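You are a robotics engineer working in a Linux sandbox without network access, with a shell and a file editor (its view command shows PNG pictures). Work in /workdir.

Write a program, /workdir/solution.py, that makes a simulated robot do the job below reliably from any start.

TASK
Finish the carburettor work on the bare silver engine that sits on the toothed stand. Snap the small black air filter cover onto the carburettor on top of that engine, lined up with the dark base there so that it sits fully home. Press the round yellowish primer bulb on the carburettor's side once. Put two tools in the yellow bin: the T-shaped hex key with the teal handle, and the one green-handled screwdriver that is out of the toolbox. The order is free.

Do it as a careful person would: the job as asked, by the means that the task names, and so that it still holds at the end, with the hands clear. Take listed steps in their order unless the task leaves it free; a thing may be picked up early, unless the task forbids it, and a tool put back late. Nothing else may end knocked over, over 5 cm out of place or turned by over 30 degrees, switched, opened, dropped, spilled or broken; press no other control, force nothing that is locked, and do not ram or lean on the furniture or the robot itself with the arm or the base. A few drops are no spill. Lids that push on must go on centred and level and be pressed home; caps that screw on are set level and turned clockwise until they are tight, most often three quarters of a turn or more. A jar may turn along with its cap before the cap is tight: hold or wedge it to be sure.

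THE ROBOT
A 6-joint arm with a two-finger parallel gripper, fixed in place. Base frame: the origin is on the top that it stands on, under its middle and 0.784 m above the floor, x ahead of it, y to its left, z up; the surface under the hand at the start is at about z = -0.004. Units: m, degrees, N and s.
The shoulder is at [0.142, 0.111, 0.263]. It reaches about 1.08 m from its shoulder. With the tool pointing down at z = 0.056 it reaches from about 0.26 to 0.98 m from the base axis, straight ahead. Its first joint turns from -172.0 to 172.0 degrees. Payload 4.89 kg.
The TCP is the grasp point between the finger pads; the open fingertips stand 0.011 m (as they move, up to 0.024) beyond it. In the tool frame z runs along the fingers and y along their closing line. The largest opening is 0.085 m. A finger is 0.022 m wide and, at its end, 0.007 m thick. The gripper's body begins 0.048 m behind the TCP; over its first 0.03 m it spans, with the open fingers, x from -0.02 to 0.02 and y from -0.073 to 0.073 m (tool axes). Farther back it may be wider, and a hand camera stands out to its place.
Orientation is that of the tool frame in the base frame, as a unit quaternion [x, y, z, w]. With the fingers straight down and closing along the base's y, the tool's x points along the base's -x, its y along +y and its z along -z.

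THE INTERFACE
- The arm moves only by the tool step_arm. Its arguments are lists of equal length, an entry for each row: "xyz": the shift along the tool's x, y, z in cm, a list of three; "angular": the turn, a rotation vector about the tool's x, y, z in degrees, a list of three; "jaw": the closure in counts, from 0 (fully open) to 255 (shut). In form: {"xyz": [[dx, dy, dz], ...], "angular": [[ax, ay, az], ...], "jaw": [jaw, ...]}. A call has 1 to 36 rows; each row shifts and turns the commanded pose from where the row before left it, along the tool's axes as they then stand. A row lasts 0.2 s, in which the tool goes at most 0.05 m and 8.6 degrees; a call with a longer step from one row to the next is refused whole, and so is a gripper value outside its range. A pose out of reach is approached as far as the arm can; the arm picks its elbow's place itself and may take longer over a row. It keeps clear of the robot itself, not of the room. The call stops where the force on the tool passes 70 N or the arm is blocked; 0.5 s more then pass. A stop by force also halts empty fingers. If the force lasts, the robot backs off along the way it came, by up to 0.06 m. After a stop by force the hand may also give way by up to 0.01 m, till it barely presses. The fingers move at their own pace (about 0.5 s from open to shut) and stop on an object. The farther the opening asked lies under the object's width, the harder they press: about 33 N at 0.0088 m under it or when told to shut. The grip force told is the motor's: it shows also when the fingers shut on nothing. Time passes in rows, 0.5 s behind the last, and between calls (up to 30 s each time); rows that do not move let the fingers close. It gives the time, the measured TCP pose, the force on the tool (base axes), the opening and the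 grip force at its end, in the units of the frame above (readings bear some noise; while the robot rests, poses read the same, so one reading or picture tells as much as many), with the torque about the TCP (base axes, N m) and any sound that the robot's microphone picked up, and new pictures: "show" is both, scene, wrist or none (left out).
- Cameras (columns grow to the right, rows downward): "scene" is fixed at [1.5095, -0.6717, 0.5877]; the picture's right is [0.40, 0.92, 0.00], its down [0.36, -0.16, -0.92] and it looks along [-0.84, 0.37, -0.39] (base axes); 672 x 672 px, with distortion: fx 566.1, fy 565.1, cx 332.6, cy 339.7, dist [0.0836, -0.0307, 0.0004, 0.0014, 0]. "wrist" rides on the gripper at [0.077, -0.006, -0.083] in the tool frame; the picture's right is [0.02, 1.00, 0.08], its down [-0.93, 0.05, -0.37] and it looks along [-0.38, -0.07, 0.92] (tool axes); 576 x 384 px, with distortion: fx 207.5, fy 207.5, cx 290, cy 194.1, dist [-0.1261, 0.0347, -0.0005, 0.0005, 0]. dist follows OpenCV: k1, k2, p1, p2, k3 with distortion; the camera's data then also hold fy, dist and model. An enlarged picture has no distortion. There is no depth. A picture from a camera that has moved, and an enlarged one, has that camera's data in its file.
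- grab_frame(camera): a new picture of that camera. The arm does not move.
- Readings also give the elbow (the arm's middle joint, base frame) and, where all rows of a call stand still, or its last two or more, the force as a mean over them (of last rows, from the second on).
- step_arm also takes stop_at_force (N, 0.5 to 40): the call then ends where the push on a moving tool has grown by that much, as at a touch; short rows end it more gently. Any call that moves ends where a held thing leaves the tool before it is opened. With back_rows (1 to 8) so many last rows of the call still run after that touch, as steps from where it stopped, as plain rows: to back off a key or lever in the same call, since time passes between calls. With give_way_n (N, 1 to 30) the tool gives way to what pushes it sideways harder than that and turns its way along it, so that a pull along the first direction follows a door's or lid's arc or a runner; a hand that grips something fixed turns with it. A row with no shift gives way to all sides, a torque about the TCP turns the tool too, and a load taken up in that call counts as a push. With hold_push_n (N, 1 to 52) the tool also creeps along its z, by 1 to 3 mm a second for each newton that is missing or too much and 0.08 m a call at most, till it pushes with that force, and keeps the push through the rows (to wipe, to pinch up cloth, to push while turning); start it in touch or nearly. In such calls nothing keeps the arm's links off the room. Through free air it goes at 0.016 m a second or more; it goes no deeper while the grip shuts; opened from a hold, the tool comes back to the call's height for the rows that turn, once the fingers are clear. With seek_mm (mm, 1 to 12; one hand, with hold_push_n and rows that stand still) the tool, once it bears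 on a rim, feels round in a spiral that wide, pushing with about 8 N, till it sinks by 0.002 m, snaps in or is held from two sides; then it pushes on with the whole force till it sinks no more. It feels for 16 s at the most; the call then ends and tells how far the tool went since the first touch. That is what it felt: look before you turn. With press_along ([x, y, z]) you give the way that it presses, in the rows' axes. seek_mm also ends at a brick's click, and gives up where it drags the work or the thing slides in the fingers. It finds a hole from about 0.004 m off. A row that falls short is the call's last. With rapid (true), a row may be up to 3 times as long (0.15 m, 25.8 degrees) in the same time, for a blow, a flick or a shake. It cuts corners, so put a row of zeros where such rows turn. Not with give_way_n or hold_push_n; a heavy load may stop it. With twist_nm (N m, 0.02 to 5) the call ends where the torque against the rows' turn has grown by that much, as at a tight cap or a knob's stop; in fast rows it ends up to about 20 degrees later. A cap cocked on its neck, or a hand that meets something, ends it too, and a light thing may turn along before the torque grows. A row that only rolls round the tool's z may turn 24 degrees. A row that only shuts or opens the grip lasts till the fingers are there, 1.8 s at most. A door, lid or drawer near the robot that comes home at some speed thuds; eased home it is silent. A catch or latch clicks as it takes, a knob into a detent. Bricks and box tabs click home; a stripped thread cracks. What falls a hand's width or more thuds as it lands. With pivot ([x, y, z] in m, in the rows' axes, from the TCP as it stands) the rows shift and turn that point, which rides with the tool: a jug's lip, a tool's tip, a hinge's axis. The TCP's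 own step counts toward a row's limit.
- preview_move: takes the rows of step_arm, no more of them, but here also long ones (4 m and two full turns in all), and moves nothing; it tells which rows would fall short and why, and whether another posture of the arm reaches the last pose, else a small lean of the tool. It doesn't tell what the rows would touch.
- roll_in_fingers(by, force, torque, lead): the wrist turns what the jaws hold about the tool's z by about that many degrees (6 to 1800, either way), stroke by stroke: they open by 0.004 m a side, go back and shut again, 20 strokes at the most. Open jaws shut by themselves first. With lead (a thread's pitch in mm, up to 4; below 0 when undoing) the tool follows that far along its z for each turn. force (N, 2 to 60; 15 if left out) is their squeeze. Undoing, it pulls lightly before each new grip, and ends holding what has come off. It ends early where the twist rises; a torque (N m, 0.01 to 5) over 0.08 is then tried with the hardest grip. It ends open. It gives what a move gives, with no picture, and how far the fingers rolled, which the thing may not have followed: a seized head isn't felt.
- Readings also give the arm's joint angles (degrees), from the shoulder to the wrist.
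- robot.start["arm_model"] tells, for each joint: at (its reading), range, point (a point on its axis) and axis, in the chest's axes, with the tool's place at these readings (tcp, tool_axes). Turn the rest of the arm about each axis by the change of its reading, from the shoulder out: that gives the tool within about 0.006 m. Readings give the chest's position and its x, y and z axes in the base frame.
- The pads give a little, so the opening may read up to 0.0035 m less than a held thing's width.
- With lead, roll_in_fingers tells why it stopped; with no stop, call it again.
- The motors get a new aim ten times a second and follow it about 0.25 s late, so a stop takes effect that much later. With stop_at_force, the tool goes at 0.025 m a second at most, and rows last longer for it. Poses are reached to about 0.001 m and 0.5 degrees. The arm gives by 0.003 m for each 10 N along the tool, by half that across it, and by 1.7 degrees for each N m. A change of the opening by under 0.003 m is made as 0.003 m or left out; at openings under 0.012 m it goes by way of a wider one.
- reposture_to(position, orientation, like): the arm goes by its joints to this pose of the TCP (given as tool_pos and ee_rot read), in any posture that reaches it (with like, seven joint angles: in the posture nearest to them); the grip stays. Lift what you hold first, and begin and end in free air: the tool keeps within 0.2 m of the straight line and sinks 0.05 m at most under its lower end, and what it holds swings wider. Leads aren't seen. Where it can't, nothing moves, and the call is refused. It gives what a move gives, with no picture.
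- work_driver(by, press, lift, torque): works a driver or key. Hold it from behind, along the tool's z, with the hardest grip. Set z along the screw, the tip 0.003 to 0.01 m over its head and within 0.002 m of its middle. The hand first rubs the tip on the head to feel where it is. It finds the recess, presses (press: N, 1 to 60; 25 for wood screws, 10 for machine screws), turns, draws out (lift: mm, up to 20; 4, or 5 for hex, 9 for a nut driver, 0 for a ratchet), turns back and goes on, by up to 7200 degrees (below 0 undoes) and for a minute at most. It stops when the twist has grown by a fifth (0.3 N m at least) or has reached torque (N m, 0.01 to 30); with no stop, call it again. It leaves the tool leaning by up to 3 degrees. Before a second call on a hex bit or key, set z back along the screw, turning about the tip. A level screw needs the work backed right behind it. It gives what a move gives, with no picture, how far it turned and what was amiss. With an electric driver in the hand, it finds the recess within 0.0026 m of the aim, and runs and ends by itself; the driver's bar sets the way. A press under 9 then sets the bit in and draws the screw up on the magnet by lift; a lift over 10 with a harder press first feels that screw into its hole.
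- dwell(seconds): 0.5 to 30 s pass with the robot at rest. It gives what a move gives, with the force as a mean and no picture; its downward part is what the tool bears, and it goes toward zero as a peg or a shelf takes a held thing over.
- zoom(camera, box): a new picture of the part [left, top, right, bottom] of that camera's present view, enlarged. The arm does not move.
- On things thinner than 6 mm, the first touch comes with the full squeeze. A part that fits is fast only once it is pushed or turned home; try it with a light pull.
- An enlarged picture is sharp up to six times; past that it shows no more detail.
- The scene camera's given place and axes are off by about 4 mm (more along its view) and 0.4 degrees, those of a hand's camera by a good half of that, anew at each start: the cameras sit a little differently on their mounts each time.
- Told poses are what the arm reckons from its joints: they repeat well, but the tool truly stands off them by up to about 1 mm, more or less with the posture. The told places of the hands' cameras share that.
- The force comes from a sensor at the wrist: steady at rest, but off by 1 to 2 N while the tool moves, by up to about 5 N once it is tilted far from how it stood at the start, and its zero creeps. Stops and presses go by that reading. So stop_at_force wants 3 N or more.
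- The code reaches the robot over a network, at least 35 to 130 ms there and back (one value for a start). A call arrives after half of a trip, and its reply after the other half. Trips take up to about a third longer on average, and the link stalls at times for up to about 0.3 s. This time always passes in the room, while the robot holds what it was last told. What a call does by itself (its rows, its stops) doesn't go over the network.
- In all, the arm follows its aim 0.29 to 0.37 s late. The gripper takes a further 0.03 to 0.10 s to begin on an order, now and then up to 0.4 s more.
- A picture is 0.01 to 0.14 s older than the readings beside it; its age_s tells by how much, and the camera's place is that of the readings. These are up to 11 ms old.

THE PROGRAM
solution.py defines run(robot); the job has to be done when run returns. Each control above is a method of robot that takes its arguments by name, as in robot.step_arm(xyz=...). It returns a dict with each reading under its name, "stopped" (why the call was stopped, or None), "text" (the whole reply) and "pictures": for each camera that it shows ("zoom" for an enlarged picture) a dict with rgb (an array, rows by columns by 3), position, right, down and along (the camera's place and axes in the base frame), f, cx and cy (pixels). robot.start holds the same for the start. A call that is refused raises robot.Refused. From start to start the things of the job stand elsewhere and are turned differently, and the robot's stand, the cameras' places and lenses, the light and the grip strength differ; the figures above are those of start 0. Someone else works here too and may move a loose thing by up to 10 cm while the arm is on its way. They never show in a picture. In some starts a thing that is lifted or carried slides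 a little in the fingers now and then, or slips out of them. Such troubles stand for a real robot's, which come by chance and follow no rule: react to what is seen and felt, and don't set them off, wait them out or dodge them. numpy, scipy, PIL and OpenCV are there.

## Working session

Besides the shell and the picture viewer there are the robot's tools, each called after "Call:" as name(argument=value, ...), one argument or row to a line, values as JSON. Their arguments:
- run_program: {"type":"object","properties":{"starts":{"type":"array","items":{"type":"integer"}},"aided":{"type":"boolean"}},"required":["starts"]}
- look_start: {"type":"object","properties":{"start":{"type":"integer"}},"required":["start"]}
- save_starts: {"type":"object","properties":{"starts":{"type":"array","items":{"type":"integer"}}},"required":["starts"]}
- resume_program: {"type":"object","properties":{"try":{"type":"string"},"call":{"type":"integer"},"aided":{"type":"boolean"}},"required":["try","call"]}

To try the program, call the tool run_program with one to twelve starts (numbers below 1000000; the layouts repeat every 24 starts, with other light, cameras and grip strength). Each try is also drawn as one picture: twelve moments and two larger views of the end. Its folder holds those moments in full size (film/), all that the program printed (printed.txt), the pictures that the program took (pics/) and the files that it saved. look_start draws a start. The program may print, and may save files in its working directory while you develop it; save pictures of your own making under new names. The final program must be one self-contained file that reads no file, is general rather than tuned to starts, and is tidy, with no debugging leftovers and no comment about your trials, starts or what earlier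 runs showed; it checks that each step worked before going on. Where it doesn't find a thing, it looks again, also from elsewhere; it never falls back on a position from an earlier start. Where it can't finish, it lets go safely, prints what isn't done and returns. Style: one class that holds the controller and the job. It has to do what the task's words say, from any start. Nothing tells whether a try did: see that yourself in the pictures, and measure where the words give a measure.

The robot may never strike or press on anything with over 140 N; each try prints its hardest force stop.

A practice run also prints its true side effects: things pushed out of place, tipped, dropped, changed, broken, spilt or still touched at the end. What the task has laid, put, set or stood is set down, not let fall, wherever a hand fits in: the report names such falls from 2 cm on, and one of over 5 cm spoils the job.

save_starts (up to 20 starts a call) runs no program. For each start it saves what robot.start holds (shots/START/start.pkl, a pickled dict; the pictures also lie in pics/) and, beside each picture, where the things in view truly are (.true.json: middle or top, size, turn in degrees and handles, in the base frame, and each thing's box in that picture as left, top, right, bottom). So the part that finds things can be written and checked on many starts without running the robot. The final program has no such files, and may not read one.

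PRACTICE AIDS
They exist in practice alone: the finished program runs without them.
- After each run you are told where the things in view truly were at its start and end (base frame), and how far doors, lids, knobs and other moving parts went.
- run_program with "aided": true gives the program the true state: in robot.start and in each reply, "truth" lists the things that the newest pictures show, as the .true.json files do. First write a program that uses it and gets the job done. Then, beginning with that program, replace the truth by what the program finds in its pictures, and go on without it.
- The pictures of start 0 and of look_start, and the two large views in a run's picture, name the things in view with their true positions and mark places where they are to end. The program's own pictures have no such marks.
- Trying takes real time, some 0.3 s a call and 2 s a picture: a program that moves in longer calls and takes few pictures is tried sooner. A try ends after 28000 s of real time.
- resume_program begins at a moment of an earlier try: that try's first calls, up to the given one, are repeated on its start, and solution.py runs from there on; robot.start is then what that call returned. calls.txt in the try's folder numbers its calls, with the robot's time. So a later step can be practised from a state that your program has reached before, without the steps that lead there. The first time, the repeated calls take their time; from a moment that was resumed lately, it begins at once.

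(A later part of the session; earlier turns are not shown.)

```bash
cd /workdir && cat runs/056_start335/calls.txt; cat runs/056_start335/printed.txt; ./mk.sh x1.py; cat src/d_cam.py
```

```text
1 0.7 s grab_frame
2 0.7 s grab_frame
3 0.8 s grab_frame
4 0.9 s grab_frame
5 1.7 s step_arm
Giving up for now: the carburettor is nowhere to be seen.
Not done: pressing the primer bulb.
Not done: putting the hex key into the bin.
Not done: putting the screwdriver into the bin.
Not done: putting the bin back.
Not done: snapping the air filter cover on.
    # ------------------------------------------------------------ looking

    def set_up_cameras(self, pictures):
        """Note how the hand's camera is said to sit, and guess from both cameras in which direction the work is."""
        self.lens = pictures["wrist"]
        self.mount = np.zeros(6)
        view, scene = make_view(self.lens), make_view(pictures["scene"])
        self.eye, self.eye_axes = self.rot.T @ (view.pos - self.pos), self.rot.T @ view.axes
        self.views, self.scans = [scene], []
        self.news = {}  # by name: the first view taken since the thing last moved
        watched = on_level(scene, scene.centre, 0.1)
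        self.bearing = heading(unit((watched - self.shoulder) * FLAT) + unit((self.pos - self.shoulder) * FLAT))
        self.stations = list(STATIONS)

    def hand_view(self, picture):
        """A view of the hand's camera, with the part that the gripper hides marked."""
        view = make_view(picture)
        riding = SimpleNamespace(f=view.f, centre=view.centre, pos=self.eye, axes=self.eye_axes)
        half, tip = self.width / 2, tip_reach(self.width)
        boxes = [block([-0.022, 0.022], [-0.08, 0.08], [-0.07, -0.048])]
        for side in (1, -1):
            boxes += [block([-0.013, 0.013], side * (half + np.array([-0.002, 0.016])), [tip - 0.04, tip + 0.002]),
                      block([-0.02, 0.02], side * (half + np.array([-0.002, 0.036])), [-0.06, tip - 0.034])]
        for box in boxes:
            corners = project(remounted(riding, self.mount), box).astype(np.int32)
            cv2.fillConvexPoly(view.open, cv2.convexHull(corners), 0)
        return remounted(view, self.mount)

    def picture(self):
        """A new view of the hand's camera."""
        return self.hand_view(self.robot.grab_frame(camera="wrist")["pictures"]["wrist"])

    def close_up(self, point, half):
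        """An enlarged view of what lies round a point."""
        local = ((point[:3] - self.true_pos) @ self.true_rot - self.eye) @ self.eye_axes
        flat = local[:2] / local[2]
        flat *= np.polyval([self.lens["dist"][1], self.lens["dist"][0], 1], flat @ flat)
        size = np.array(self.lens["rgb"].shape[1::-1])
        middle = np.clip(flat * self.lens["f"] + [self.lens["cx"], self.lens["cy"]], 0, size)
        box = np.clip(middle + np.array([[-1], [1]]) * half * self.lens["f"] / local[2], 0, size)
        return self.hand_view(self.robot.zoom(camera="wrist", box=box.astype(int).ravel().tolist())["pictures"]["zoom"])

    def look_at(self, point, distance, yaw=None):
        """Bring the hand's camera over a point, as steeply as the arm can; with a yaw, about that way round."""
        point = point[:3]
        yaws, lean, side, aim, farther = block(np.radians(range(0, 360, 20)), np.arange(0, 0.9, 0.2), (0, -0.9, 0.9),
                                               (-0.2, 0.1, -0.45), (1, 1.3)).T
        rot = turn(lean[:, None] * about_z(heading(point - self.shoulder) + side - np.pi / 2)[..., 0]) @ hand_axes(yaws)
        sight = unit(rot[..., 2] + aim[:, None] * rot[..., 0])
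        pos = point - sight * distance * farther[:, None] - rot @ self.eye
        twist = abs(self.joints(pos, rot)[:, 5] - self.joints(self.pos, self.rot)[5])
        cost = 2 * np.arccos(np.minimum(-sight[:, 2], 0.98)) + lean + 2 * farther
        cost += 9 * abs(aim - 0.1) if self.held else 2 * abs(aim + 0.2)
        cost += 0.1 * twist if yaw is None else np.arccos(np.cos(yaws - yaw))
        cost += 3 * (self.gap(point - sight[:, None] * np.arange(0.08, distance, 0.02)[:, None], 0.02) < 0)
        for _ in range(6):
            for best in self.rank(pos, rot, cost, self.body(None if self.held else 0.085), 0, 0.03, 0.01)[0]:
                if self.route(pos[best], rot[best]) is not None:
                    self.travel(pos[best], rot[best])
                    if not self.held and self.opening < 0.085:
                        self.set_jaw(0.085)
                    return True
        return False

    def scan(self):
        """Two pictures from a few centimetres apart, for the map of the room."""
        step = 0.045 * self.rot @ self.eye_axes[:, 0]
        free = self.clearance(self.joints(self.pos + [step, -step], np.stack([self.rot] * 2)), self.body())
        side = 1 if free[0] >= min(free[1], 0.02) else -1
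        pair = [self.picture()]
        self.views.append(pair[0])
        if free.max() > 0.005:
            self.slide(self.pos + side * step, step=0.046, settle=2)
            pair.append(self.picture())
            self.scans.append(stereo(*pair[::side]))
            self.room = standing(self.scans, self.table)
            self.map_obstacles()
        return pair

    def survey(self, around, within):
        """Scan the part of the bench nearest to a bearing that is still unseen. Tells whether there was one."""
        bearing = min(self.stations, key=lambda angle: abs(angle - around), default=np.inf)
        if abs(bearing - around) > within:
            return False
        self.stations.remove(bearing)
        stretch = apart(self.pos, self.shoulder)
        for radius, lean in sorted([(0.45, 0), (0.74, 0.15)], key=lambda at: abs(at[0] - stretch)):
            pos, rot = self.shoulder * FLAT + about_z(bearing) @ [radius, 0, 0.48], hand_axes(bearing + np.pi, -lean)
            if self.clearance(self.joints(pos, rot)[None], self.body())[0] > 0 and self.route(pos, rot) is not None:
                self.travel(pos, rot)
                self.scan()
        return True

    def note(self, kind, pose):
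        """Remember where a thing is, and the points that it takes up."""
        if kind is BIN:
            points = BIN.walls * MM * self.bin_size / BIN.size
            x, y = self.bin_size[:2] / 2 + 0.01
            space = block(np.linspace(-x, x, 16), np.linspace(-y, y, 16), np.arange(0, 0.2, 0.02))
            for name in self.in_bin():
                old, tool = self.poses[BIN.name], self.poses[name]
                move = np.r_[pose[:3], pose[3] - old[3]]
                self.poses[name] = np.r_[placed(tool[:3] - old[:3], move), tool[3] + move[3]]
                self.known[name] = placed(self.known[name] - old[:3], move)
        elif kind is BASE:
            points = ENGINE
            space = np.vstack([ENGINE, block(range(-60, 101, 20), range(-60, 61, 20), range(-30, 71, 20)) * MM])
        else:
            ways = unit(block((-1, 0, 1), (-1, 0, 1), (0.01, 1)))
            space = points = MM * np.vstack(kind.balls[:, None, :3] + kind.balls[:, None, 3:] * ways)
        self.poses[kind.name], self.known[kind.name] = pose, placed(points, pose)
        self.explained = np.vstack([self.explained, placed(space, pose)])
        self.map_obstacles()

    def lose(self, name):
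        """Forget where a thing was; it is to be sought under the hand first."""
        self.known.pop(name, None)
        self.poses[name] = np.r_[self.true_pos[:2], self.table, 0]
        self.news[name], self.stations = len(self.views), list(STATIONS)

    def map_obstacles(self, without=None, speck=12):
        """Obstacles are the things whose shape is known, and the scanned points where none of them has been.

        What is over the robot's stand is the robot. Clusters of fewer points than speck are taken for wrong matches,
        and somewhat larger ones too once they fence the arm in.
        """
        speck = max(speck, 40) if len(self.cut_off) > 3 else speck
        room = self.room[(apart(self.room, self.shoulder) > 0.27) | (self.room[:, 2] < self.table + 0.14)]
        room = room[cKDTree(self.explained).query(room, distance_upper_bound=0.018)[0] > 0.018]
        room = room[cKDTree(room).query(room, [speck], distance_upper_bound=0.04)[0][:, 0] < 0.04]
        moved = without or self.held and self.held.kind
        skipped = [moved and moved.name] + (self.in_bin() if moved is BIN else [])
        self.tree = cKDTree(np.vstack([room, *(self.known[name] for name in self.known if name not in skipped)]))

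    def in_bin(self):
        """The names of the tools that lie in the bin."""
        return [name for name in (KEY.name, DRIVER.name) if name in self.known and self.over_bin(self.poses[name])]

    def over_bin(self, spot):
        """Whether a spot is within the bin's walls, as seen from above."""
        if BIN.name not in self.known:
            return False
        pose = self.poses[BIN.name]
        return (abs((spot[:3] - pose[:3]) @ about_z(pose[3])) < self.bin_size / 2)[:2].all()

    def ground(self, spot, radius):
        """Heights over the bench of the scanned points round a spot."""
        return np.hstack([[], *(scan.points[apart(scan.points, spot) < radius, 2] - self.table for scan in self.scans)])

    def on_bare_bench(self, spot):
        """Whether a thing of the job may lie at a spot: on bare bench, in the bin or on the engine, not in a heap."""
        heights = self.ground(spot, 0.08)
        bare = len(heights) < 20 or np.mean(abs(heights) < 0.014) > 0.35 * np.mean(heights < 0.1)
        return self.over_bin(spot) or spot[2] > self.table + 0.1 or bare and apart(spot, self.shoulder) > 0.22

    def on_bench(self, points, sure):
        """Which points are within the outline of the scanned bench and of some places that surely are on it."""
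        level = np.vstack([scan.points[abs(scan.points[:, 2] - self.table) < 0.015] for scan in self.scans])
        return Delaunay(np.vstack([thinned(level * FLAT, 0.04, 15), sure])[:, :2]).find_simplex(points[..., :2]) >= 0

    def open_spots(self):
        """Poses on the bench in easy reach, headed away from the robot, and how near each is to clutter or an edge."""
        radius, bearing = block(np.arange(0.45, 0.8, 0.04), self.bearing + np.arange(-0.7, 0.71, 0.1)).T
        spots = self.shoulder * FLAT + radius[:, None] * about_z(bearing)[..., 0] + self.table * UP
        flat = [np.mean(np.r_[abs(self.ground(spot, 0.09)) < 0.012, np.zeros(20)]) for spot in spots]
        inland = self.on_bench(spots[:, None] + 0.2 * about_z(np.arange(0, 6.2, 0.4))[..., 0], self.shoulder).mean(1)
        return np.c_[spots, bearing], 2 - inland - flat

    # ------------------------------------------------------------ finding

    def sightings(self, kind):
        """Places where the pictures so far suggest that a thing is, the likeliest first."""
        last = self.poses.get(kind.name)
        if last is not None:
            yield last
        views = self.views[self.news.get(kind.name, 0):]
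        if kind is BASE:
            heights = self.room[:, 2] - self.table
            tall, tops = self.room[heights > 0.2], self.room[(heights > 0.26) & (heights < 0.33)]
            for top in tops[np.argsort(-cKDTree(tall).query_ball_point(tops, 0.09, return_length=True))]:
                yield np.median(tops[apart(tops, top) < 0.08], axis=0)
        elif kind is COVER:
            around = np.r_[(self.poses.get(BASE.name, self.pos) if last is None else last)[:2], self.table]
            steep = [view for view in views if view.axes[2, 2] < -0.6]
            for reach, count in ((0.3, 1), (0.7, 2), (0.7, 8)) if steep else ():
                yield from filter(self.on_bare_bench, search_edges(steep, kind.plan, around, reach, 0.0025)[:count])
                yield from self.blind_spots(steep, around)[:count]
        else:
            seen = [(misfit, spot) for view in views for misfit, spot in patches(view, kind, self.table)
                    if apart(spot, self.shoulder) < 1.35]
            merits = [sum(1 - misfit for misfit, other in seen if apart(other, spot) < 0.4 * kind.patch[0]) - own
                      - (0 if last is None else 5 * apart(spot, last)) for own, spot in seen]
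            spots = [seen[index][1] for index in np.argsort(merits)[::-1]]
            yield from spots if kind is BIN else filter(self.on_bare_bench, spots)

    def blind_spots(self, views, around):
        """Places on the bench round a spot that none of the views shows well, the farthest first."""
        spots = around + 0.2 * about_z(np.radians(range(0, 360, 45)))[..., 0]
        blind = self.gap(spots[:, None] + 0.1 * UP, 0.02) > 0
        for view in views:
            framed = sample(view.open, project(view, spots)[None], cv2.INTER_NEAREST)[0] > 0
            clear = self.gap(np.linspace(spots, view.pos, 20, axis=1)[:, 4:], 0.02) > 0
            blind &= ~(framed & clear & (apart(spots, view.pos) < 0.25) & (view.pos[2] < self.table + 0.5))
        return sorted(spots[blind], key=lambda spot: -apart(spot, self.shoulder))

    def locate(self, kind, spot, reach):
        """A thing's pose near a spot from one close-up, or None if it is not there."""
        if kind is BASE:
            return self.locate_base(spot, reach)
        view = self.close_up(spot, reach + (0.045 if kind is COVER else 0.07))
        guesses = [spot] if kind.name in self.known and reach < 0.05 else []
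        guesses += search_edges([view], kind.plan if kind is COVER else kind.marks, spot[:3], reach, 0.0014)[:3]
        if kind is COVER and spot[2] > self.table + 0.1:  # on the engine it may lie askew, and other edges crowd in
            fits = [fit_lying(view, COVER, guess, [1.2, 0.6]) for guess in guesses]
            pose, merit = max(fits, key=lambda fit: fit[1], default=(None, 0))
            log(kind.name, pose, [fit[1] for fit in fits])
            self.upturned = False
            return pose if merit > 0.6 else None
        for guess in guesses:
            if kind is COVER:
                pose, merit = fit_lying(view, COVER, guess, [1.2, 0.6])
                upturned, rim = fit_lying(view, UPTURNED_COVER, guess, [2.5, 1.2, 0.6])
                self.upturned = rim > max(merit + 0.11, 1.1)
                log(kind.name, pose, merit, rim)
                if self.upturned or merit > 0.78:
                    return upturned if self.upturned else pose
            else:
                pose, merit = fit_lying(view, kind, guess, [2.5, 1.4, 0.7])
                handle = sample(view.rgb, project(view, placed(kind.handle * MM, pose))[None])
                colour = GREEN_OR_TEAL if self.over_bin(pose) else kind.colour
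                log(kind.name, pose, merit)
                if merit > 0.6 and coloured(handle, colour).mean() > 0.35:
                    return pose
        return None

    def locate_base(self, spot, reach):
        """The pose of the carburettor's bare base near a spot, height included, or None."""
        view = self.close_up(spot, 0.05 + reach / 2)
        for guess in search_edges([view], BASE.marks, spot[:3], reach, 0.001)[:1]:
            pose, merit = fit_base(view, guess)
            log("base", pose, merit)
            if merit > 0.85:
                self.base_view = view
                return pose
        return None

    def locate_bin(self, views, spot):
        """The bin's pose from views that show it whole, or None; its size is measured the first time."""
        for _, guess in sorted(patches(views[0], BIN, self.table), key=lambda patch: apart(patch[1], spot))[:1]:
            new = self.bin_size is None
            size, give = (BIN.size, 0.05) if new else (self.bin_size, 0.002)
            pose, size, merit = fit_bin(views, np.vstack([self.room, self.scans[-1].points]), guess, size, give)
            log("bin", pose, size, merit)
            if merit > 0.92:
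                self.bin_size = size if new else self.bin_size
                return pose
        return None

    def find(self, kind):
        """Look for a thing until a close look confirms it."""
        tried = []
        distance, height = (0.43, 0.04) if kind is BIN else (0.24, 0) if kind is BASE else (0.3, 0)
        reach = 0.06 if kind is BASE else 0.24 if kind is BIN else 0.085
        around = heading(self.poses[kind.name][:3] - self.shoulder) if kind.name in self.poses else self.bearing
        for count in range(14):
            if count == 1 and kind.name in self.known:  # it may have been moved, so the older pictures are of no use
                self.news[kind.name], self.stations = len(self.views) - 1, list(STATIONS)
            if count % 3 == 2:
                self.views.append(make_view(self.robot.grab_frame(camera="scene")["pictures"]["scene"]))
                self.survey(around, 1.7)
            for spot in self.sightings(kind):
                if sum(apart(spot, old) < reach / 2 for old in tried) <= count // 5:
                    break
            else:
                self.survey(around, 1.7)
                continue
            tried.append(spot)
            if self.look_at(spot[:3] + height * UP, distance, None if count < 5 else 2.0 * count):
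                pair = self.scan()
                pose = self.locate_bin(pair, spot) if kind is BIN else self.locate(kind, spot, reach)
                if pose is not None and (kind in (BIN, BASE) or self.on_bare_bench(pose)):
                    self.note(kind, pose)
                    return pose
        raise LookupError(f"the {kind.name} is nowhere to be seen")

    def calibrate(self):
        """Find how the hand's camera really sits from the carburettor's base, seen from several sides."""
        pose = self.find(BASE)
        corners = block((-0.03, 0.03), (-0.03, 0.03), [0])
        shots = [(self.base_view, project(self.base_view, placed(corners, pose)))]
        for twist in (-1.8, 0, 1.8):
            if self.look_at(pose, 0.15, heading(self.shoulder - pose[:3]) + twist):
                seen = self.locate(BASE, pose, 0.02)
                if seen is not None:
                    shots.append((self.base_view, project(self.base_view, placed(corners, seen))))

        def misses(v):
            off = [(project(remounted(view, v[4:]), placed(corners, v[:4])) - pixels)
                   * np.linalg.norm(view.pos - pose[:3]) / view.f for view, pixels in shots]
            return np.r_[np.ravel(off) / 0.0003, v[4:] / [0.002, 0.002, 0.003, 0.004, 0.004, 0.004]]

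        best = least_squares(misses, np.r_[pose, self.mount], loss="soft_l1", f_scale=2, x_scale=MM).x
        log("mount", best[4:] * 1000, "res", abs(misses(best)).max())
        self.mount = best[4:]
        self.note(BASE, best[:4])

    def feel_bench(self):
        """Touch the bench at a free spot: that gives its height, and how far along the hand the camera sits."""
        spots, rough = self.open_spots()
        spots, rot = spots[:, :3], hand_axes(spots[:, 3] + np.pi)
        for kind in (KEY, DRIVER):
            rough += 0.03 / (0.01 + apart(spots, next(self.sightings(kind), self.shoulder)))
        for best in self.rank(spots + 0.025 * UP, rot, 3 * rough, self.body(0.085), 0.15 * UP, 0.04, 0.02)[0]:
            seen = self.poses[BASE.name][2] - BASE.height
            self.travel(spots[best] + 0.1 * UP, rot[best])
            self.opening = 0
            self.slide(spots[best] * FLAT + (seen + tip_reach(0) + 0.012) * UP, settle=3)
            if self.press_on(-UP, 3, 0.024, 2 * MM):
                self.table = self.true_pos[2] - tip_reach(0)
                self.mount[:3] += (seen - self.table) * self.eye_axes[2]
                self.note(BASE, self.poses[BASE.name] + (self.table - seen) * np.r_[UP, 0])
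            log("table", seen, self.table)
            self.slide(self.pos + 0.1 * UP, step=0.04, settle=0)
```

Call:
run_program(
  starts=[335,330],
  aided=true,
)

```text
start 335: the program ran to its end; ended at 2 s after 5 calls; force stops 0; side effects: none; picture: runs/057_start335/film.png
truly, at the start (base frame, m): carburettor middle [0.111, -0.767, 0.268], turned 94.0 degrees; primer bulb middle [0.095, -0.728, 0.264], slid to -0.0 (shut 0.0, open 0.006); four millimetre tee hex key middle [0.188, -0.262, 0.007], turned 65.0 degrees; parts bin middle [0.647, -0.835, 0.066], turned 89.0 degrees; short green screwdriver middle [0.379, -0.488, 0.007], turned 89.0 degrees; throttle lever middle [0.073, -0.751, 0.264], turned to -0.0 degrees (shut 0.0, open 60.0); spark plug middle [0.027, -0.757, 0.188], turned 94.0 degrees
truly, at the end (base frame, m): carburettor middle [0.111, -0.767, 0.268], turned 94.0 degrees; primer bulb middle [0.095, -0.728, 0.264], slid to -0.0 (shut 0.0, open 0.006); four millimetre tee hex key middle [0.188, -0.262, 0.007], turned 65.0 degrees; parts bin middle [0.647, -0.835, 0.066], turned 89.0 degrees; short green screwdriver middle [0.379, -0.488, 0.007], turned 89.0 degrees; throttle lever middle [0.073, -0.751, 0.264], turned to -0.0 degrees (shut 0.0, open 60.0); spark plug middle [0.027, -0.757, 0.188], turned 94.0 degrees
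truly, parts that move: primer bulb slides from 0 (shut) to 6 (open) mm: -0 at the start, -0 to -0 on the way, -0 at the end; throttle lever turns from 0 (shut) to 60 (open) degrees: -0 at the start, -0 to -0 on the way, -0 at the end
Giving up for now: the carburettor is nowhere to be seen.
Not done: pressing the primer bulb.
Not done: putting the hex key into the bin.
Not done: putting the screwdriver into the bin.
Not done: putting the bin back.
Not done: snapping the air filter cover on.

start 330: the program ran to its end; ended at 1063 s after 300 calls; force stops 0; side effects: none; picture: runs/057_start330/film.png
truly, at the start (base frame, m): carburettor middle [0.35, -0.81, 0.262], turned -130.0 degrees; primer bulb middle [0.334, -0.849, 0.258], slid to -0.0 (shut 0.0, open 0.006); four millimetre tee hex key middle [0.033, -1.108, 0.001], turned -108.0 degrees; parts bin middle [0.1, -0.329, 0.05], turned 83.0 degrees; short green screwdriver middle [0.145, -0.731, 0.001], turned -143.0 degrees; choke lever middle [0.324, -0.784, 0.271], turned to 0.0 degrees (shut 0.0, open 40.0); stop switch wire middle [0.433, -0.753, 0.204]; left carburettor screw middle [0.35, -0.811, 0.258], turned -130.0 degrees
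truly, at the end (base frame, m): carburettor middle [0.352, -0.811, 0.262], turned -131.0 degrees; four millimetre tee hex key middle [0.033, -1.108, 0.001], turned -108.0 degrees; parts bin middle [0.1, -0.329, 0.05], turned 83.0 degrees; spark plug boot middle [0.167, -1.238, 0.146], turned -75.0 degrees; ignition lead middle [0.201, -1.211, 0.123]; oily cotton rag middle [0.13, -0.856, 0.007]; spare engine spark plug middle [0.165, -1.244, 0.125], turned -75.0 degrees; choke lever middle [0.326, -0.784, 0.271], turned to 0.0 degrees (shut 0.0, open 40.0); air filter cover middle [0.352, -0.804, 0.296], turned 50.0 degrees; intake block middle [0.355, -0.826, 0.233], turned -130.0 degrees; starter cup middle [0.331, -0.795, 0.194], turned to -0.0 degrees (shut 0.0, open 360.0); spare engine cover screw middle [0.193, -1.284, 0.13], turned -75.0 degrees; bare engine middle [0.345, -0.803, 0.197], turned -130.0 degrees; second engine cover middle [0.194, -1.298, 0.1], turned -75.0 degrees; sprocket engine stand middle [0.345, -0.819, 0.062], turned -95.0 degrees
truly, parts that move: primer bulb slides from 0 (shut) to 6 (open) mm: -0 at the start, -0 to 6 on the way, -0 at the end; choke lever turns from 0 (shut) to 40 (open) degrees: 0 at the start, 0 to 0 on the way, 0 at the end; starter cup turns from 0 (shut) to 360 (open) degrees: 0 at the start, 0 to 0 on the way, -0 at the end; red pliers handle turns from 0 (shut) to 32 (open) degrees: 0 at the start, 0 to 0 on the way, 0 at the end; throttle lever turns from 0 (shut) to 60 (open) degrees: -0 at the start, -0 to -0 on the way, -0 at the end; teal pliers handle turns from 0 (shut) to 32 (open) degrees: -0 at the start, -0 to -0 on the way, -0 at the end
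Trying again: no way to slide the hex key.
Trying again: no way to slide the hex key.
Trying again: no way to slide the hex key.
Trying again: no way to slide the hex key.
Trying again: no way to slide the hex key.
Trying again: no way to slide the hex key.
Trying again: no way to slide the hex key.
Trying again: no way to slide the hex key.
Trying again: no way to slide the hex key.
Trying again: no way to slide the hex key.
Trying again: no way to slide the hex key.
Trying again: no way to slide the hex key.
Trying again: no way to slide the hex key.
Trying again: no way to slide the hex key.
Trying again: no way to slide the hex key.
Trying again: no way to slide the hex key.
Trying again: no way to slide the hex key.
Trying again: no way to slide the hex key.
Trying again: no way to slide the hex key.
Trying again: no way to slide the hex key.
Trying again: no way to slide the hex key.
Trying again: no way to slide the hex key.
Trying again: no way to slide the hex key.
Trying again: no way to slide the hex key.
Not done: putting the hex key into the bin.
```

```bash
cd /workdir && cat src/c_motion.py; cat dev.py; ./lg.sh 057 335 200 | head -40
```

```text
class CarburettorJob:
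    """Controller and job. A step that goes wrong raises RuntimeError, a thing that is not found LookupError."""

    def __init__(self, robot):
        self.robot = robot
        self.clicked = self.snapped = self.upturned = False
        self.read(robot.start)
        self.pos, self.rot = self.true_pos, self.true_rot  # the commanded pose; the true one is as measured
        self.free_force = self.force
        self.opening = 0.085
        self.table = 0.0
        self.held = None
        self.barred = []  # postures in which the arm met something
        self.cut_off = []  # postures to which the present step found no way
        self.trail = []  # postures that lead back along the way that the arm came
        self.doubted = np.zeros(4)  # the pose that a last look failed to confirm
        self.poses, self.known, self.sources = {}, {}, {}  # by name: pose, points taken up, where it was picked up
        self.bin_size = self.bin_home = self.base_view = None
        self.room = self.explained = np.zeros((0, 3))
        self.tree = cKDTree(self.room)
        self.measure_arm(robot.start)
        self.set_up_cameras(robot.start["pictures"])

    # ------------------------------------------------------------ arm model

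    def measure_arm(self, start):
        """Take the lengths and sideways offsets of the links from the robot's own description."""
        model = start["arm_model"]
        point, left = np.array(model["point"]), np.array(model["axis"][1])
        self.shoulder = point[0] + start["chest position"]
        self.offsets = (point - point[0]) @ left
        flat = point - np.outer(self.offsets, left)
        self.upper, self.fore = np.linalg.norm(flat[3] - flat[1]), np.linalg.norm(flat[4] - flat[3])
        self.hand = point[5, 2] - model["tcp"][2]
        self.link = np.linalg.norm((point[6] - point[5])[:2])

    def joints(self, pos, rot):
        """Pan, lift, bend, pitch, swing and roll for tool poses; NaN where they are out of reach."""
        z = rot[..., 2]
        wrist = pos - self.hand * z - self.shoulder
        with np.errstate(invalid="ignore"):
            pan = heading(wrist) - np.arcsin(self.offsets[5] / np.hypot(wrist[..., 0], wrist[..., 1]))
            out = np.stack([np.cos(pan), np.sin(pan), 0 * pan], -1)
            left = np.cross(UP, out)
            link = unit(np.cross(z, left))
            end = wrist - self.link * link
            u, v = np.sum(end * out, -1), end[..., 2]
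            bend = np.arccos((u * u + v * v - self.upper ** 2 - self.fore ** 2) / (2 * self.upper * self.fore))
        lift = np.arctan2(v, u) + np.arctan2(self.fore * np.sin(bend), self.upper + self.fore * np.cos(bend))
        pitch = np.arctan2(link[..., 2], np.sum(link * out, -1))
        swing = np.arcsin(np.sum(z * left, -1))
        roll = np.arctan2(np.sum(rot[..., 1] * link, -1), -np.sum(rot[..., 0] * link, -1))
        return np.stack([pan, lift, bend, pitch, swing, roll], -1)

    def in_range(self, q):
        """Which postures lie well within the joints' ranges and away from those that went wrong."""
        pan, _, bend, _, _, roll = np.moveaxis(np.degrees(q), -1, 0)
        spare = np.min([pan + 145, 70 - pan, bend - 14, 156 - bend, 168 - abs(roll)], axis=0)
        allowed = spare > (-3 if self.held else 0)  # a hold that was planned at a limit still has to do
        for barred in self.barred:
            allowed &= np.linalg.norm((q - barred) * JOINT_SWEEP, axis=-1) > 0.02
        return allowed

    def posture(self, q):
        """Tool position and axes, elbow, forearm's end and the arm's left for joint values."""
        pan, lift, bend, pitch, swing, roll = np.moveaxis(q[..., None], -2, 0)
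        out = np.concatenate([np.cos(pan), np.sin(pan), 0 * pan], -1)
        left = np.cross(UP, out)

        def raised(angle):
            return np.cos(angle) * out + np.sin(angle) * UP

        elbow = self.shoulder + self.upper * raised(lift)
        end = elbow + self.fore * raised(lift - bend)
        link = raised(pitch)
        z = np.cos(swing) * raised(pitch - np.pi / 2) + np.sin(swing) * left
        x = -np.cos(roll) * link - np.sin(roll) * np.cross(z, link)
        pos = end + self.offsets[5] * left + self.link * link + self.hand * z
        return pos, np.stack([x, np.cross(z, x), z], -1), elbow, end, left

    def arm_balls(self, q):
        """Centres and radii of balls that cover the arm's links."""
        pos, rot, elbow, end, left = self.posture(q)
        upper, fore, wrist = (self.offsets[i] * left for i in (1, 3, 5))
        neck = pos - self.hand * rot[..., 2]
        housing = elbow + 0.05 * (self.shoulder - elbow)
        links = [((self.shoulder + elbow) / 2 + upper, housing + upper, 0.076, 6),
                 (housing + 0.7 * upper, housing + 1.33 * upper, 0.08, 4),
                 (elbow + fore, elbow + upper, 0.06, 5),
                 (elbow + fore, elbow + 0.14 * (end - elbow) + fore, 0.06, 3),
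                 (elbow + fore, end + fore, 0.042, 16),
                 (end - 2 * fore, end + wrist, 0.056, 5),
                 (end + wrist, neck, 0.058, 3),
                 (neck, pos - 0.125 * rot[..., 2], 0.043, 6)]
        centres = np.concatenate([np.linspace(a, b, n, axis=-2) for a, b, _, n in links], -2)
        return centres, np.concatenate([[radius] * n for _, _, radius, n in links])

    def hand_balls(self, opening):
        """Balls (x, y, z, radius in the tool frame) that cover the gripper and its camera."""
        half, tip = opening / 2 / MM, tip_reach(opening) / MM
        knuckle = np.interp(half, [0, 17, 43], [54, 59, 62]), np.interp(half, [0, 17, 43], [-68, -76, -90])
        side = [(x, half + 6, tip - back, 7) for x in (-5, 5) for back in (7, 19, 31)]
        side += [(0, half + 8, tip - 46, 15), (0, 22, -68, 21), (0, 22, -90, 22), (-41, 7, -95, 15), (-41, 7, -112, 15)]
        side += [(0, y, z, 8) for y, z in np.linspace((half + 24, tip - 50), knuckle, 6)]
        side += [(24, 14, -115, 15), (-24, 14, -115, 15)]
        side = np.array(side) * MM
        camera = self.eye - 0.018 * self.eye_axes[:, 2]
        return np.vstack([side, side * [1, -1, 1, 1], [*camera, 0.022], [0.052, 0, -0.118, 0.012]])

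    def body(self, opening=None, hold=None):
        """Balls that cover the hand and what it holds."""
        hold = hold or self.held
        balls = self.hand_balls(self.width if opening is None else opening)
        if hold is None:
            return balls
        return np.vstack([balls, np.c_[hold.pos + hold.balls[:, :3] @ hold.rot.T, hold.balls[:, 3]]])

    def gap(self, centres, radii):
        """Least free distance (up to 4 cm) between each set of balls and the obstacles."""
        distance = self.tree.query(centres, distance_upper_bound=0.04 + np.max(radii))[0]
        return np.minimum((distance - radii).min(-1), 0.04)

    def clearance(self, q, balls, passing=False):
        """Free distance round the arm and round balls that ride with the tool; -1 for postures that won't do."""
        result = np.full(q.shape[:-1], -1.0)
        ok = self.in_range(q) | passing
        pos, rot = self.posture(q[ok])[:2]
        hand = pos[:, None] + balls[:, :3] @ rot.swapaxes(1, 2)
        arm, radii = self.arm_balls(q[ok])
        over_table = (arm[..., 2] - radii).min(-1) - self.table
        off_mast = (apart(arm, MAST) - radii).min(-1) - 0.06
        off_column = (apart(hand, self.shoulder) - balls[:, 3]).min(-1) - 0.1
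        off_things = np.minimum(self.gap(hand, balls[:, 3]), self.gap(arm, radii + 0.009))
        result[ok] = np.min([off_things, over_table, off_mast, off_column], axis=0)
        return result

    def rank(self, pos, rot, cost, balls, way, wanted=0.012, least=0.0, count=1):
        """The cheapest poses that are clear, also along a way from them: their indices and costs with crowding."""
        way = np.broadcast_to(way, pos.shape)
        entry = self.joints(pos + way, rot)
        cost = cost + sum(np.exp(-(((entry - q) * JOINT_SWEEP / 0.15) ** 2).sum(-1)) for q in self.cut_off)
        order = np.flatnonzero(self.in_range(self.joints(pos, rot)) & self.in_range(entry))
        order = order[np.argsort(cost[order], kind="stable")]
        total = np.full(len(pos), np.inf)
        for first in range(0, len(order), 600):
            live = order[first:first + 600]
            if np.sum(total < cost[live[0]]) >= count:
                break
            free = np.full(len(live), wanted)
            for share in np.linspace(0, 1, 2 + int(np.linalg.norm(way[live], axis=1).max() / 0.025)):
                free = np.minimum(free, self.clearance(self.joints(pos[live] + share * way[live], rot[live]), balls))
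                live, free = live[free > least], free[free > least]
            total[live] = cost[live] + (1 - free / wanted) ** 2
        best = np.argsort(total)[:min(count, np.isfinite(total).sum())]
        return best, total[best]

    # ------------------------------------------------------------ moving

    def read(self, reply):
        """Keep a reply's readings, and listen for the bulb's click and for the cover snapping on or popping off."""
        self.reply = reply
        self.true_pos = np.array(reply["tool_pos"])
        self.true_rot = Rotation.from_quat(reply["ee_rot"]).as_matrix()
        self.force = np.array(reply.get("mean force", reply["contact_force"]))
        self.width = reply["width"]
        heard = str(reply.get("heard"))
        self.clicked |= "click" in heard
        if "snap" in heard or "pop" in heard:
            self.snapped = heard.rfind("snap") > heard.rfind("pop")

    def rows(self, poses):
        """The arguments of step_arm that lead from the commanded pose through these poses."""
        steps = list(zip([(self.pos, self.rot)] + poses, poses))
        jaw = int(np.clip(round(255 - self.opening / 0.085 * 255), 0, 255))
        return dict(xyz=[(100 * a[1].T @ (b[0] - a[0])).tolist() for a, b in steps],
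                    angular=[Rotation.from_matrix(a[1].T @ b[1]).as_rotvec(degrees=True).tolist() for a, b in steps],
                    jaw=[jaw] * len(steps))

    def send(self, poses, **options):
        """Go through the poses, a row each. Returns why the arm stopped, or None."""
        for first in range(0, len(poses), 36):
            part = poses[first:first + 36]
            self.read(self.robot.step_arm(**self.rows(part), **options))
            astray = np.linalg.norm(self.true_pos - part[-1][0]) > 0.008 + 0.0004 * np.linalg.norm(self.force)
            stop = self.reply["stopped"] or astray and "the arm fell short"
            if "leant on" in self.reply["text"] and part[-1][0][2] <= self.pos[2]:
                stop = "the arm touched something"
                self.barred.append(self.joints(self.true_pos, self.true_rot))
            self.pos, self.rot = (self.true_pos, self.true_rot) if stop else part[-1]
            if self.held and self.width < 0.3 * self.held.width:
                name, self.held = self.held.kind.name, None
                self.lose(name)
                raise RuntimeError(f"the {name} slipped out of the fingers")
            if stop:
                return stop
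        return None

    def rest(self, rows=2):
        """Stand still for some rows."""
        return self.send([(self.pos, self.rot)] * rows)

    def set_jaw(self, opening):
        """Drive the fingers to an opening."""
        self.opening = opening
        return self.rest(1)

    def slide(self, pos, rot=None, step=0.02, settle=1, **options):
        """Move the tool along a straight line."""
        twist = Rotation.from_matrix(self.rot.T @ (self.rot if rot is None else rot)).as_rotvec()
        count = int(np.ceil(max(np.linalg.norm(pos - self.pos) / step, np.linalg.norm(twist) / 0.1, 1)))
        shares = list(np.arange(1, count + 1) / count) + [1] * settle
        return self.send([(self.pos + s * (pos - self.pos), self.rot @ turn(s * twist)) for s in shares], **options)

    def press_on(self, way, force, limit, step=1.5 * MM):
        """Edge along a way until it takes so much force. Tells whether it did before the limit."""
        for _ in range(int(limit / step) + 1):
            if (self.free_force - self.force) @ way > force:
                return True
            if self.slide(self.pos + step * way, settle=2):
                break
        return False

    def trim(self, pos, rot):
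        """Go to a pose nearby and take out what the servos leave over."""
        self.slide(pos, rot, step=0.01, settle=3)
        for _ in range(2):
            if np.linalg.norm(pos - self.true_pos) > 0.4 * MM:
                self.slide(self.pos + pos - self.true_pos, settle=3)

    def retreat(self, pos, rot):
        """Where a short straight move from a pose leads, in the freest direction and upward if in doubt."""
        ways = unit(block((-1, 0, 1), (-1, 0, 1), (0.2, 1, 2.5)))
        places = pos + ways[:, None] * np.arange(0, 0.15, 0.02)[:, None]
        q = self.joints(places, np.broadcast_to(rot, (*places.shape, 3)))
        reached = q[..., 2] > 0.2
        free = self.clearance(np.nan_to_num(q), self.body(), passing=True) * reached
        best = np.argmax(np.minimum(free, 30 * free).sum(1) + 0.01 * ways[:, 2])
        return np.vstack([pos, places[best, reached[best]]])[-1]

    def route(self, pos, rot):
        """A way through joint space to a pose: the most direct one that keeps clear, else the clearest; or None."""
        start, goal = self.joints(self.pos, self.rot), self.joints(pos, rot)
        if not self.in_range(goal):
            return None

        def hub(q, height, radius):
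            place = self.posture(q)[0]
            out = (place - self.shoulder) * FLAT
            out = unit(out) * min(max(np.linalg.norm(out), 0.36), radius)
            upright = self.joints(self.shoulder * FLAT + out + max(height, place[2]) * UP, hand_axes(0))
            return np.r_[upright[:5], q[5]]

        ways = []
        retreats = [self.joints(self.retreat(*end), end[1]) for end in ((self.pos, self.rot), (pos, rot))]
        first, last = np.clip(retreats, -2.96, 2.96)  # within the range of the roll
        for head, tail in (([start], [goal]), ([start, first], [last, goal]), ([start, *self.trail], [last, goal])):
            ways.append(head + tail)
            for height, radius in DETOURS:
                a, b = hub(head[-1], height, radius), hub(tail[0], height, radius)
                ways += [head + via + tail for via in ([a], [b], [a, b])]
        best, least = None, -np.inf
        for way in (way for way in ways if np.isfinite(way).all()):
            q = along_line(np.array(way) * JOINT_SWEEP, 0.012) / JOINT_SWEEP
            free = self.clearance(q, self.body(), passing=True)
            steps = np.arange(len(q))
            wanted = np.minimum.reduce([free[0] + 0.002 * steps, free[-1] + 0.002 * steps[::-1], 0.035 + 0 * steps])
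            merit = (free - wanted).min()
            if merit > -0.002:
                return q
            if merit > least and (free - np.minimum(wanted, 0.003)).min() > -0.004:
                best, least = q, merit
        log("cramped route" if best is not None else "no route", np.degrees(start), np.degrees(goal), least)
        if best is None:
            self.cut_off.append(goal)
            self.map_obstacles()
        return best

    def travel(self, pos, rot):
        """Go to a pose round the obstacles."""
        q = self.route(pos, rot)
        if q is None:
            raise RuntimeError("no clear way for the arm")
        places, axes = self.posture(q)[:2]
        turns = Rotation.from_matrix(axes[:-1].swapaxes(1, 2) @ axes[1:]).magnitude()
        cost = np.r_[0, np.cumsum(np.maximum(np.linalg.norm(np.diff(places, axis=0), axis=1) / 0.045, turns / 0.135))]
        count = int(np.ceil(cost[-1])) + 2
        speed = np.minimum(np.minimum(np.arange(1, count + 1), np.arange(count, 0, -1)), 3)
        at = np.cumsum(speed) / speed.sum() * cost[-1]
        poses = list(zip(*self.posture(np.stack([np.interp(at, cost, joint) for joint in q.T], -1))[:2]))
        self.trail = []
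        if stop := self.send(poses + 2 * poses[-1:]):
            self.barred.append(q[-1])
            raise RuntimeError(f"stopped on the way: {stop}")
        self.free_force, self.trail = self.force, q[:len(q) // 3:-1]

import pickle,glob,os,numpy as np,cv2,time
from m import mont
np.set_printoptions(suppress=True,precision=4,linewidth=200)
exec(''.join(open(f).read() for f in sorted(glob.glob('/workdir/src/[a-wy]_*.py'))))
def job(D):
    j=CarburettorJob(SimpleNamespace(start=D['start'])); return j
def data(s,run='*'):
    return pickle.load(open(sorted(glob.glob(f'/workdir/runs/{run}_start{s}/data.pkl'))[-1],'rb'))
def hmap(P,res=0.005,stat=np.maximum):
    H=np.full((int(1.5/res),int(1.8/res)),-1.0); i=((P[:,0]+0.2)/res).astype(int); k=((P[:,1]+1.2)/res).astype(int)
    ok=(i>=0)&(k>=0)&(i<H.shape[0])&(k<H.shape[1]); np.maximum.at(H,(i[ok],k[ok]),P[ok,2])
    im=cv2.applyColorMap(np.clip((H+0.03)/0.35*255,0,255).astype(np.uint8),cv2.COLORMAP_TURBO); im[H<-0.1]=0
    return im
class End(BaseException): pass
class Replay:
    Refused=KeyError
    def __init__(s,start,run='*',stop=10**9):
        f=sorted(glob.glob(f'/workdir/runs/{run}_start{start}/rec.pkl'))[-1]
        d=pickle.load(open(f,'rb')); s.start,s.calls,s.i,s.stop=d['start'],d['calls'],0,stop; Rec.n=0
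    def __getattr__(s,name):
        def call(**kw):
            if s.i>=min(len(s.calls),s.stop): raise End()
            n,k,r=s.calls[s.i]; s.i+=1; Rec.n=s.i
            if n!=name or (n=='step_arm' and (len(k['xyz'])!=len(kw['xyz']) or abs(np.array(k['xyz'])-kw['xyz']).max()>0.05)): print('DIVERGED at',s.i,n,name); raise End()
            return r
        return call
def old(start,run='*'):
    """namespace of the program as it ran"""
    f=sorted(glob.glob(f'/workdir/runs/{run}_start{start}/rec.pkl'))[-1].replace('rec.pkl','solution.py')
    ns={'mont':1}; exec(open(f).read(),ns); ns['Rec']=Rec; return ns
def state_at(R,j,n):
    """set the job's readings as they were at call n; returns that reply"""
    for c in R.calls[:n]:
        if 'tool_pos' in c[2]: last=c[2]
    j.read(last); j.pos,j.rot=j.true_pos,j.true_rot
    return R.calls[n-1][2]
def tr(r,name):
    for t in r.get('truth') or []:
        if t['name']==name: return t
def recal(R,j,ns,table):
    corners = block((-0.03, 0.03), (-0.03, 0.03), [0]); shots=[]; j.mount=np.zeros(6)
    for n in ns:
        r=state_at(R,j,n); c=tr(r,'carburettor'); v=j.hand_view(r['pictures']['zoom'])
        pose=fit_base(v,search_edges([v],BASE.marks,np.r_[c['centre'][:2],c['centre'][2]+0.018],0.02,0.001)[0])[0]
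        shots.append((v,project(v,placed(corners,pose))))
    def misses(v):
        off = [(project(remounted(view, v[4:]), placed(corners, v[:4])) - pixels) * np.linalg.norm(view.pos - pose[:3]) / view.f for view, pixels in shots]
        return np.r_[np.ravel(off) / 0.0003, v[4:] / [0.002, 0.002, 0.003, 0.004, 0.004, 0.004]]
    o = least_squares(misses, np.r_[pose, j.mount], loss="soft_l1", f_scale=2, x_scale=MM); print(o.status,o.nfev,o.cost); o = least_squares(misses, np.r_[pose, j.mount], x_scale=MM); best=o.x; print(o.status,o.nfev,o.cost,o.fun.round(1))
    j.mount=best[4:]; d=best[2]-BASE.height-table; j.mount[:3]+=d*j.eye_axes[2]; j.table=table
    print('mount',j.mount*1000,abs(misses(best)[:-6]).max(),d)
def upto(s,n,run='*'):
    """the job as it stood after call n, carried over to the present code"""
    ns=old(s,run); ns['log']=lambda *a:None; ns['print']=lambda *a:None
    R=Replay(s,run,stop=n); o=ns['CarburettorJob'](R)
    try: o.run()
    except End: pass
    j=CarburettorJob(R); j.__dict__.update(o.__dict__)
    if j.held: j.held.kind={k.name:k for k in (KEY,DRIVER,COVER,BIN)}[j.held.kind.name]
    return j
def keep(s,n,run='*'):
    """upto, cached"""
    f=f'/tmp/j{s}_{n}_{run}.pkl'
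    if not os.path.exists(f):
        j=upto(s,n,run); pickle.dump({k:v for k,v in j.__dict__.items() if k!='robot'},open(f,'wb'))
    j=CarburettorJob(Replay(s,run)); j.__dict__.update(pickle.load(open(f,'rb')))
    if j.held: j.held.kind={k.name:k for k in (KEY,DRIVER,COVER,BIN)}[j.held.kind.name]
    return j
def upto2(s,n,run='*'):
    """like upto, for any main"""
    ns=old(s,run); ns['log']=lambda *a:None; ns['print']=lambda *a:None
    R=Replay(s,run,stop=n); made=[]; C=ns['CarburettorJob']; init=C.__init__
    def grab(self,robot): made.append(self); init(self,robot)
    C.__init__=grab
    main=ns['run'].__closure__[0].cell_contents
    try: main(R)
    except End: pass
    j=CarburettorJob(R); j.__dict__.update(made[0].__dict__)
    if j.held: j.held.kind={k.name:k for k in (KEY,DRIVER,COVER,BIN)}[j.held.kind.name]
    return j
upto=upto2
[0] no route [-126.9775   38.4014   14.1185   -0.        0.     -126.9775] [-95.9742  60.9253  50.6017   8.4395   1.6302 -10.8539] -inf
[0] no route [-126.9775   38.4014   14.1185   -0.        0.     -126.9775] [-102.3221   98.1633   92.5461   -0.        0.      -17.3221] -inf
[0] no route [-126.9775   38.4014   14.1185   -0.        0.     -126.9775] [-65.9742  60.9253  50.6017   8.4395   1.6302 -10.8539] -inf
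[0] no route [-126.9775   38.4014   14.1185   -0.        0.     -126.9775] [-72.3221  98.1633  92.5461  -0.       0.     -17.3221] -inf
[0] no route [-126.9775   38.4014   14.1185   -0.        0.     -126.9775] [-35.9742  60.9253  50.6017   8.4395   1.6302 -10.8539] -inf
[0] no route [-126.9775   38.4014   14.1185   -0.        0.     -126.9775] [-42.3221  98.1633  92.5461  -0.       0.     -17.3221] -inf
[4] !! Giving up for now: the carburettor is nowhere to be seen.
[5] !! Not done: pressing the primer bulb.
[5] !! Not done: putting the hex key into the bin.
[5] !! Not done: putting the screwdriver into the bin.
[5] !! Not done: putting the bin back.
[5] !! Not done: snapping the cov on.
```

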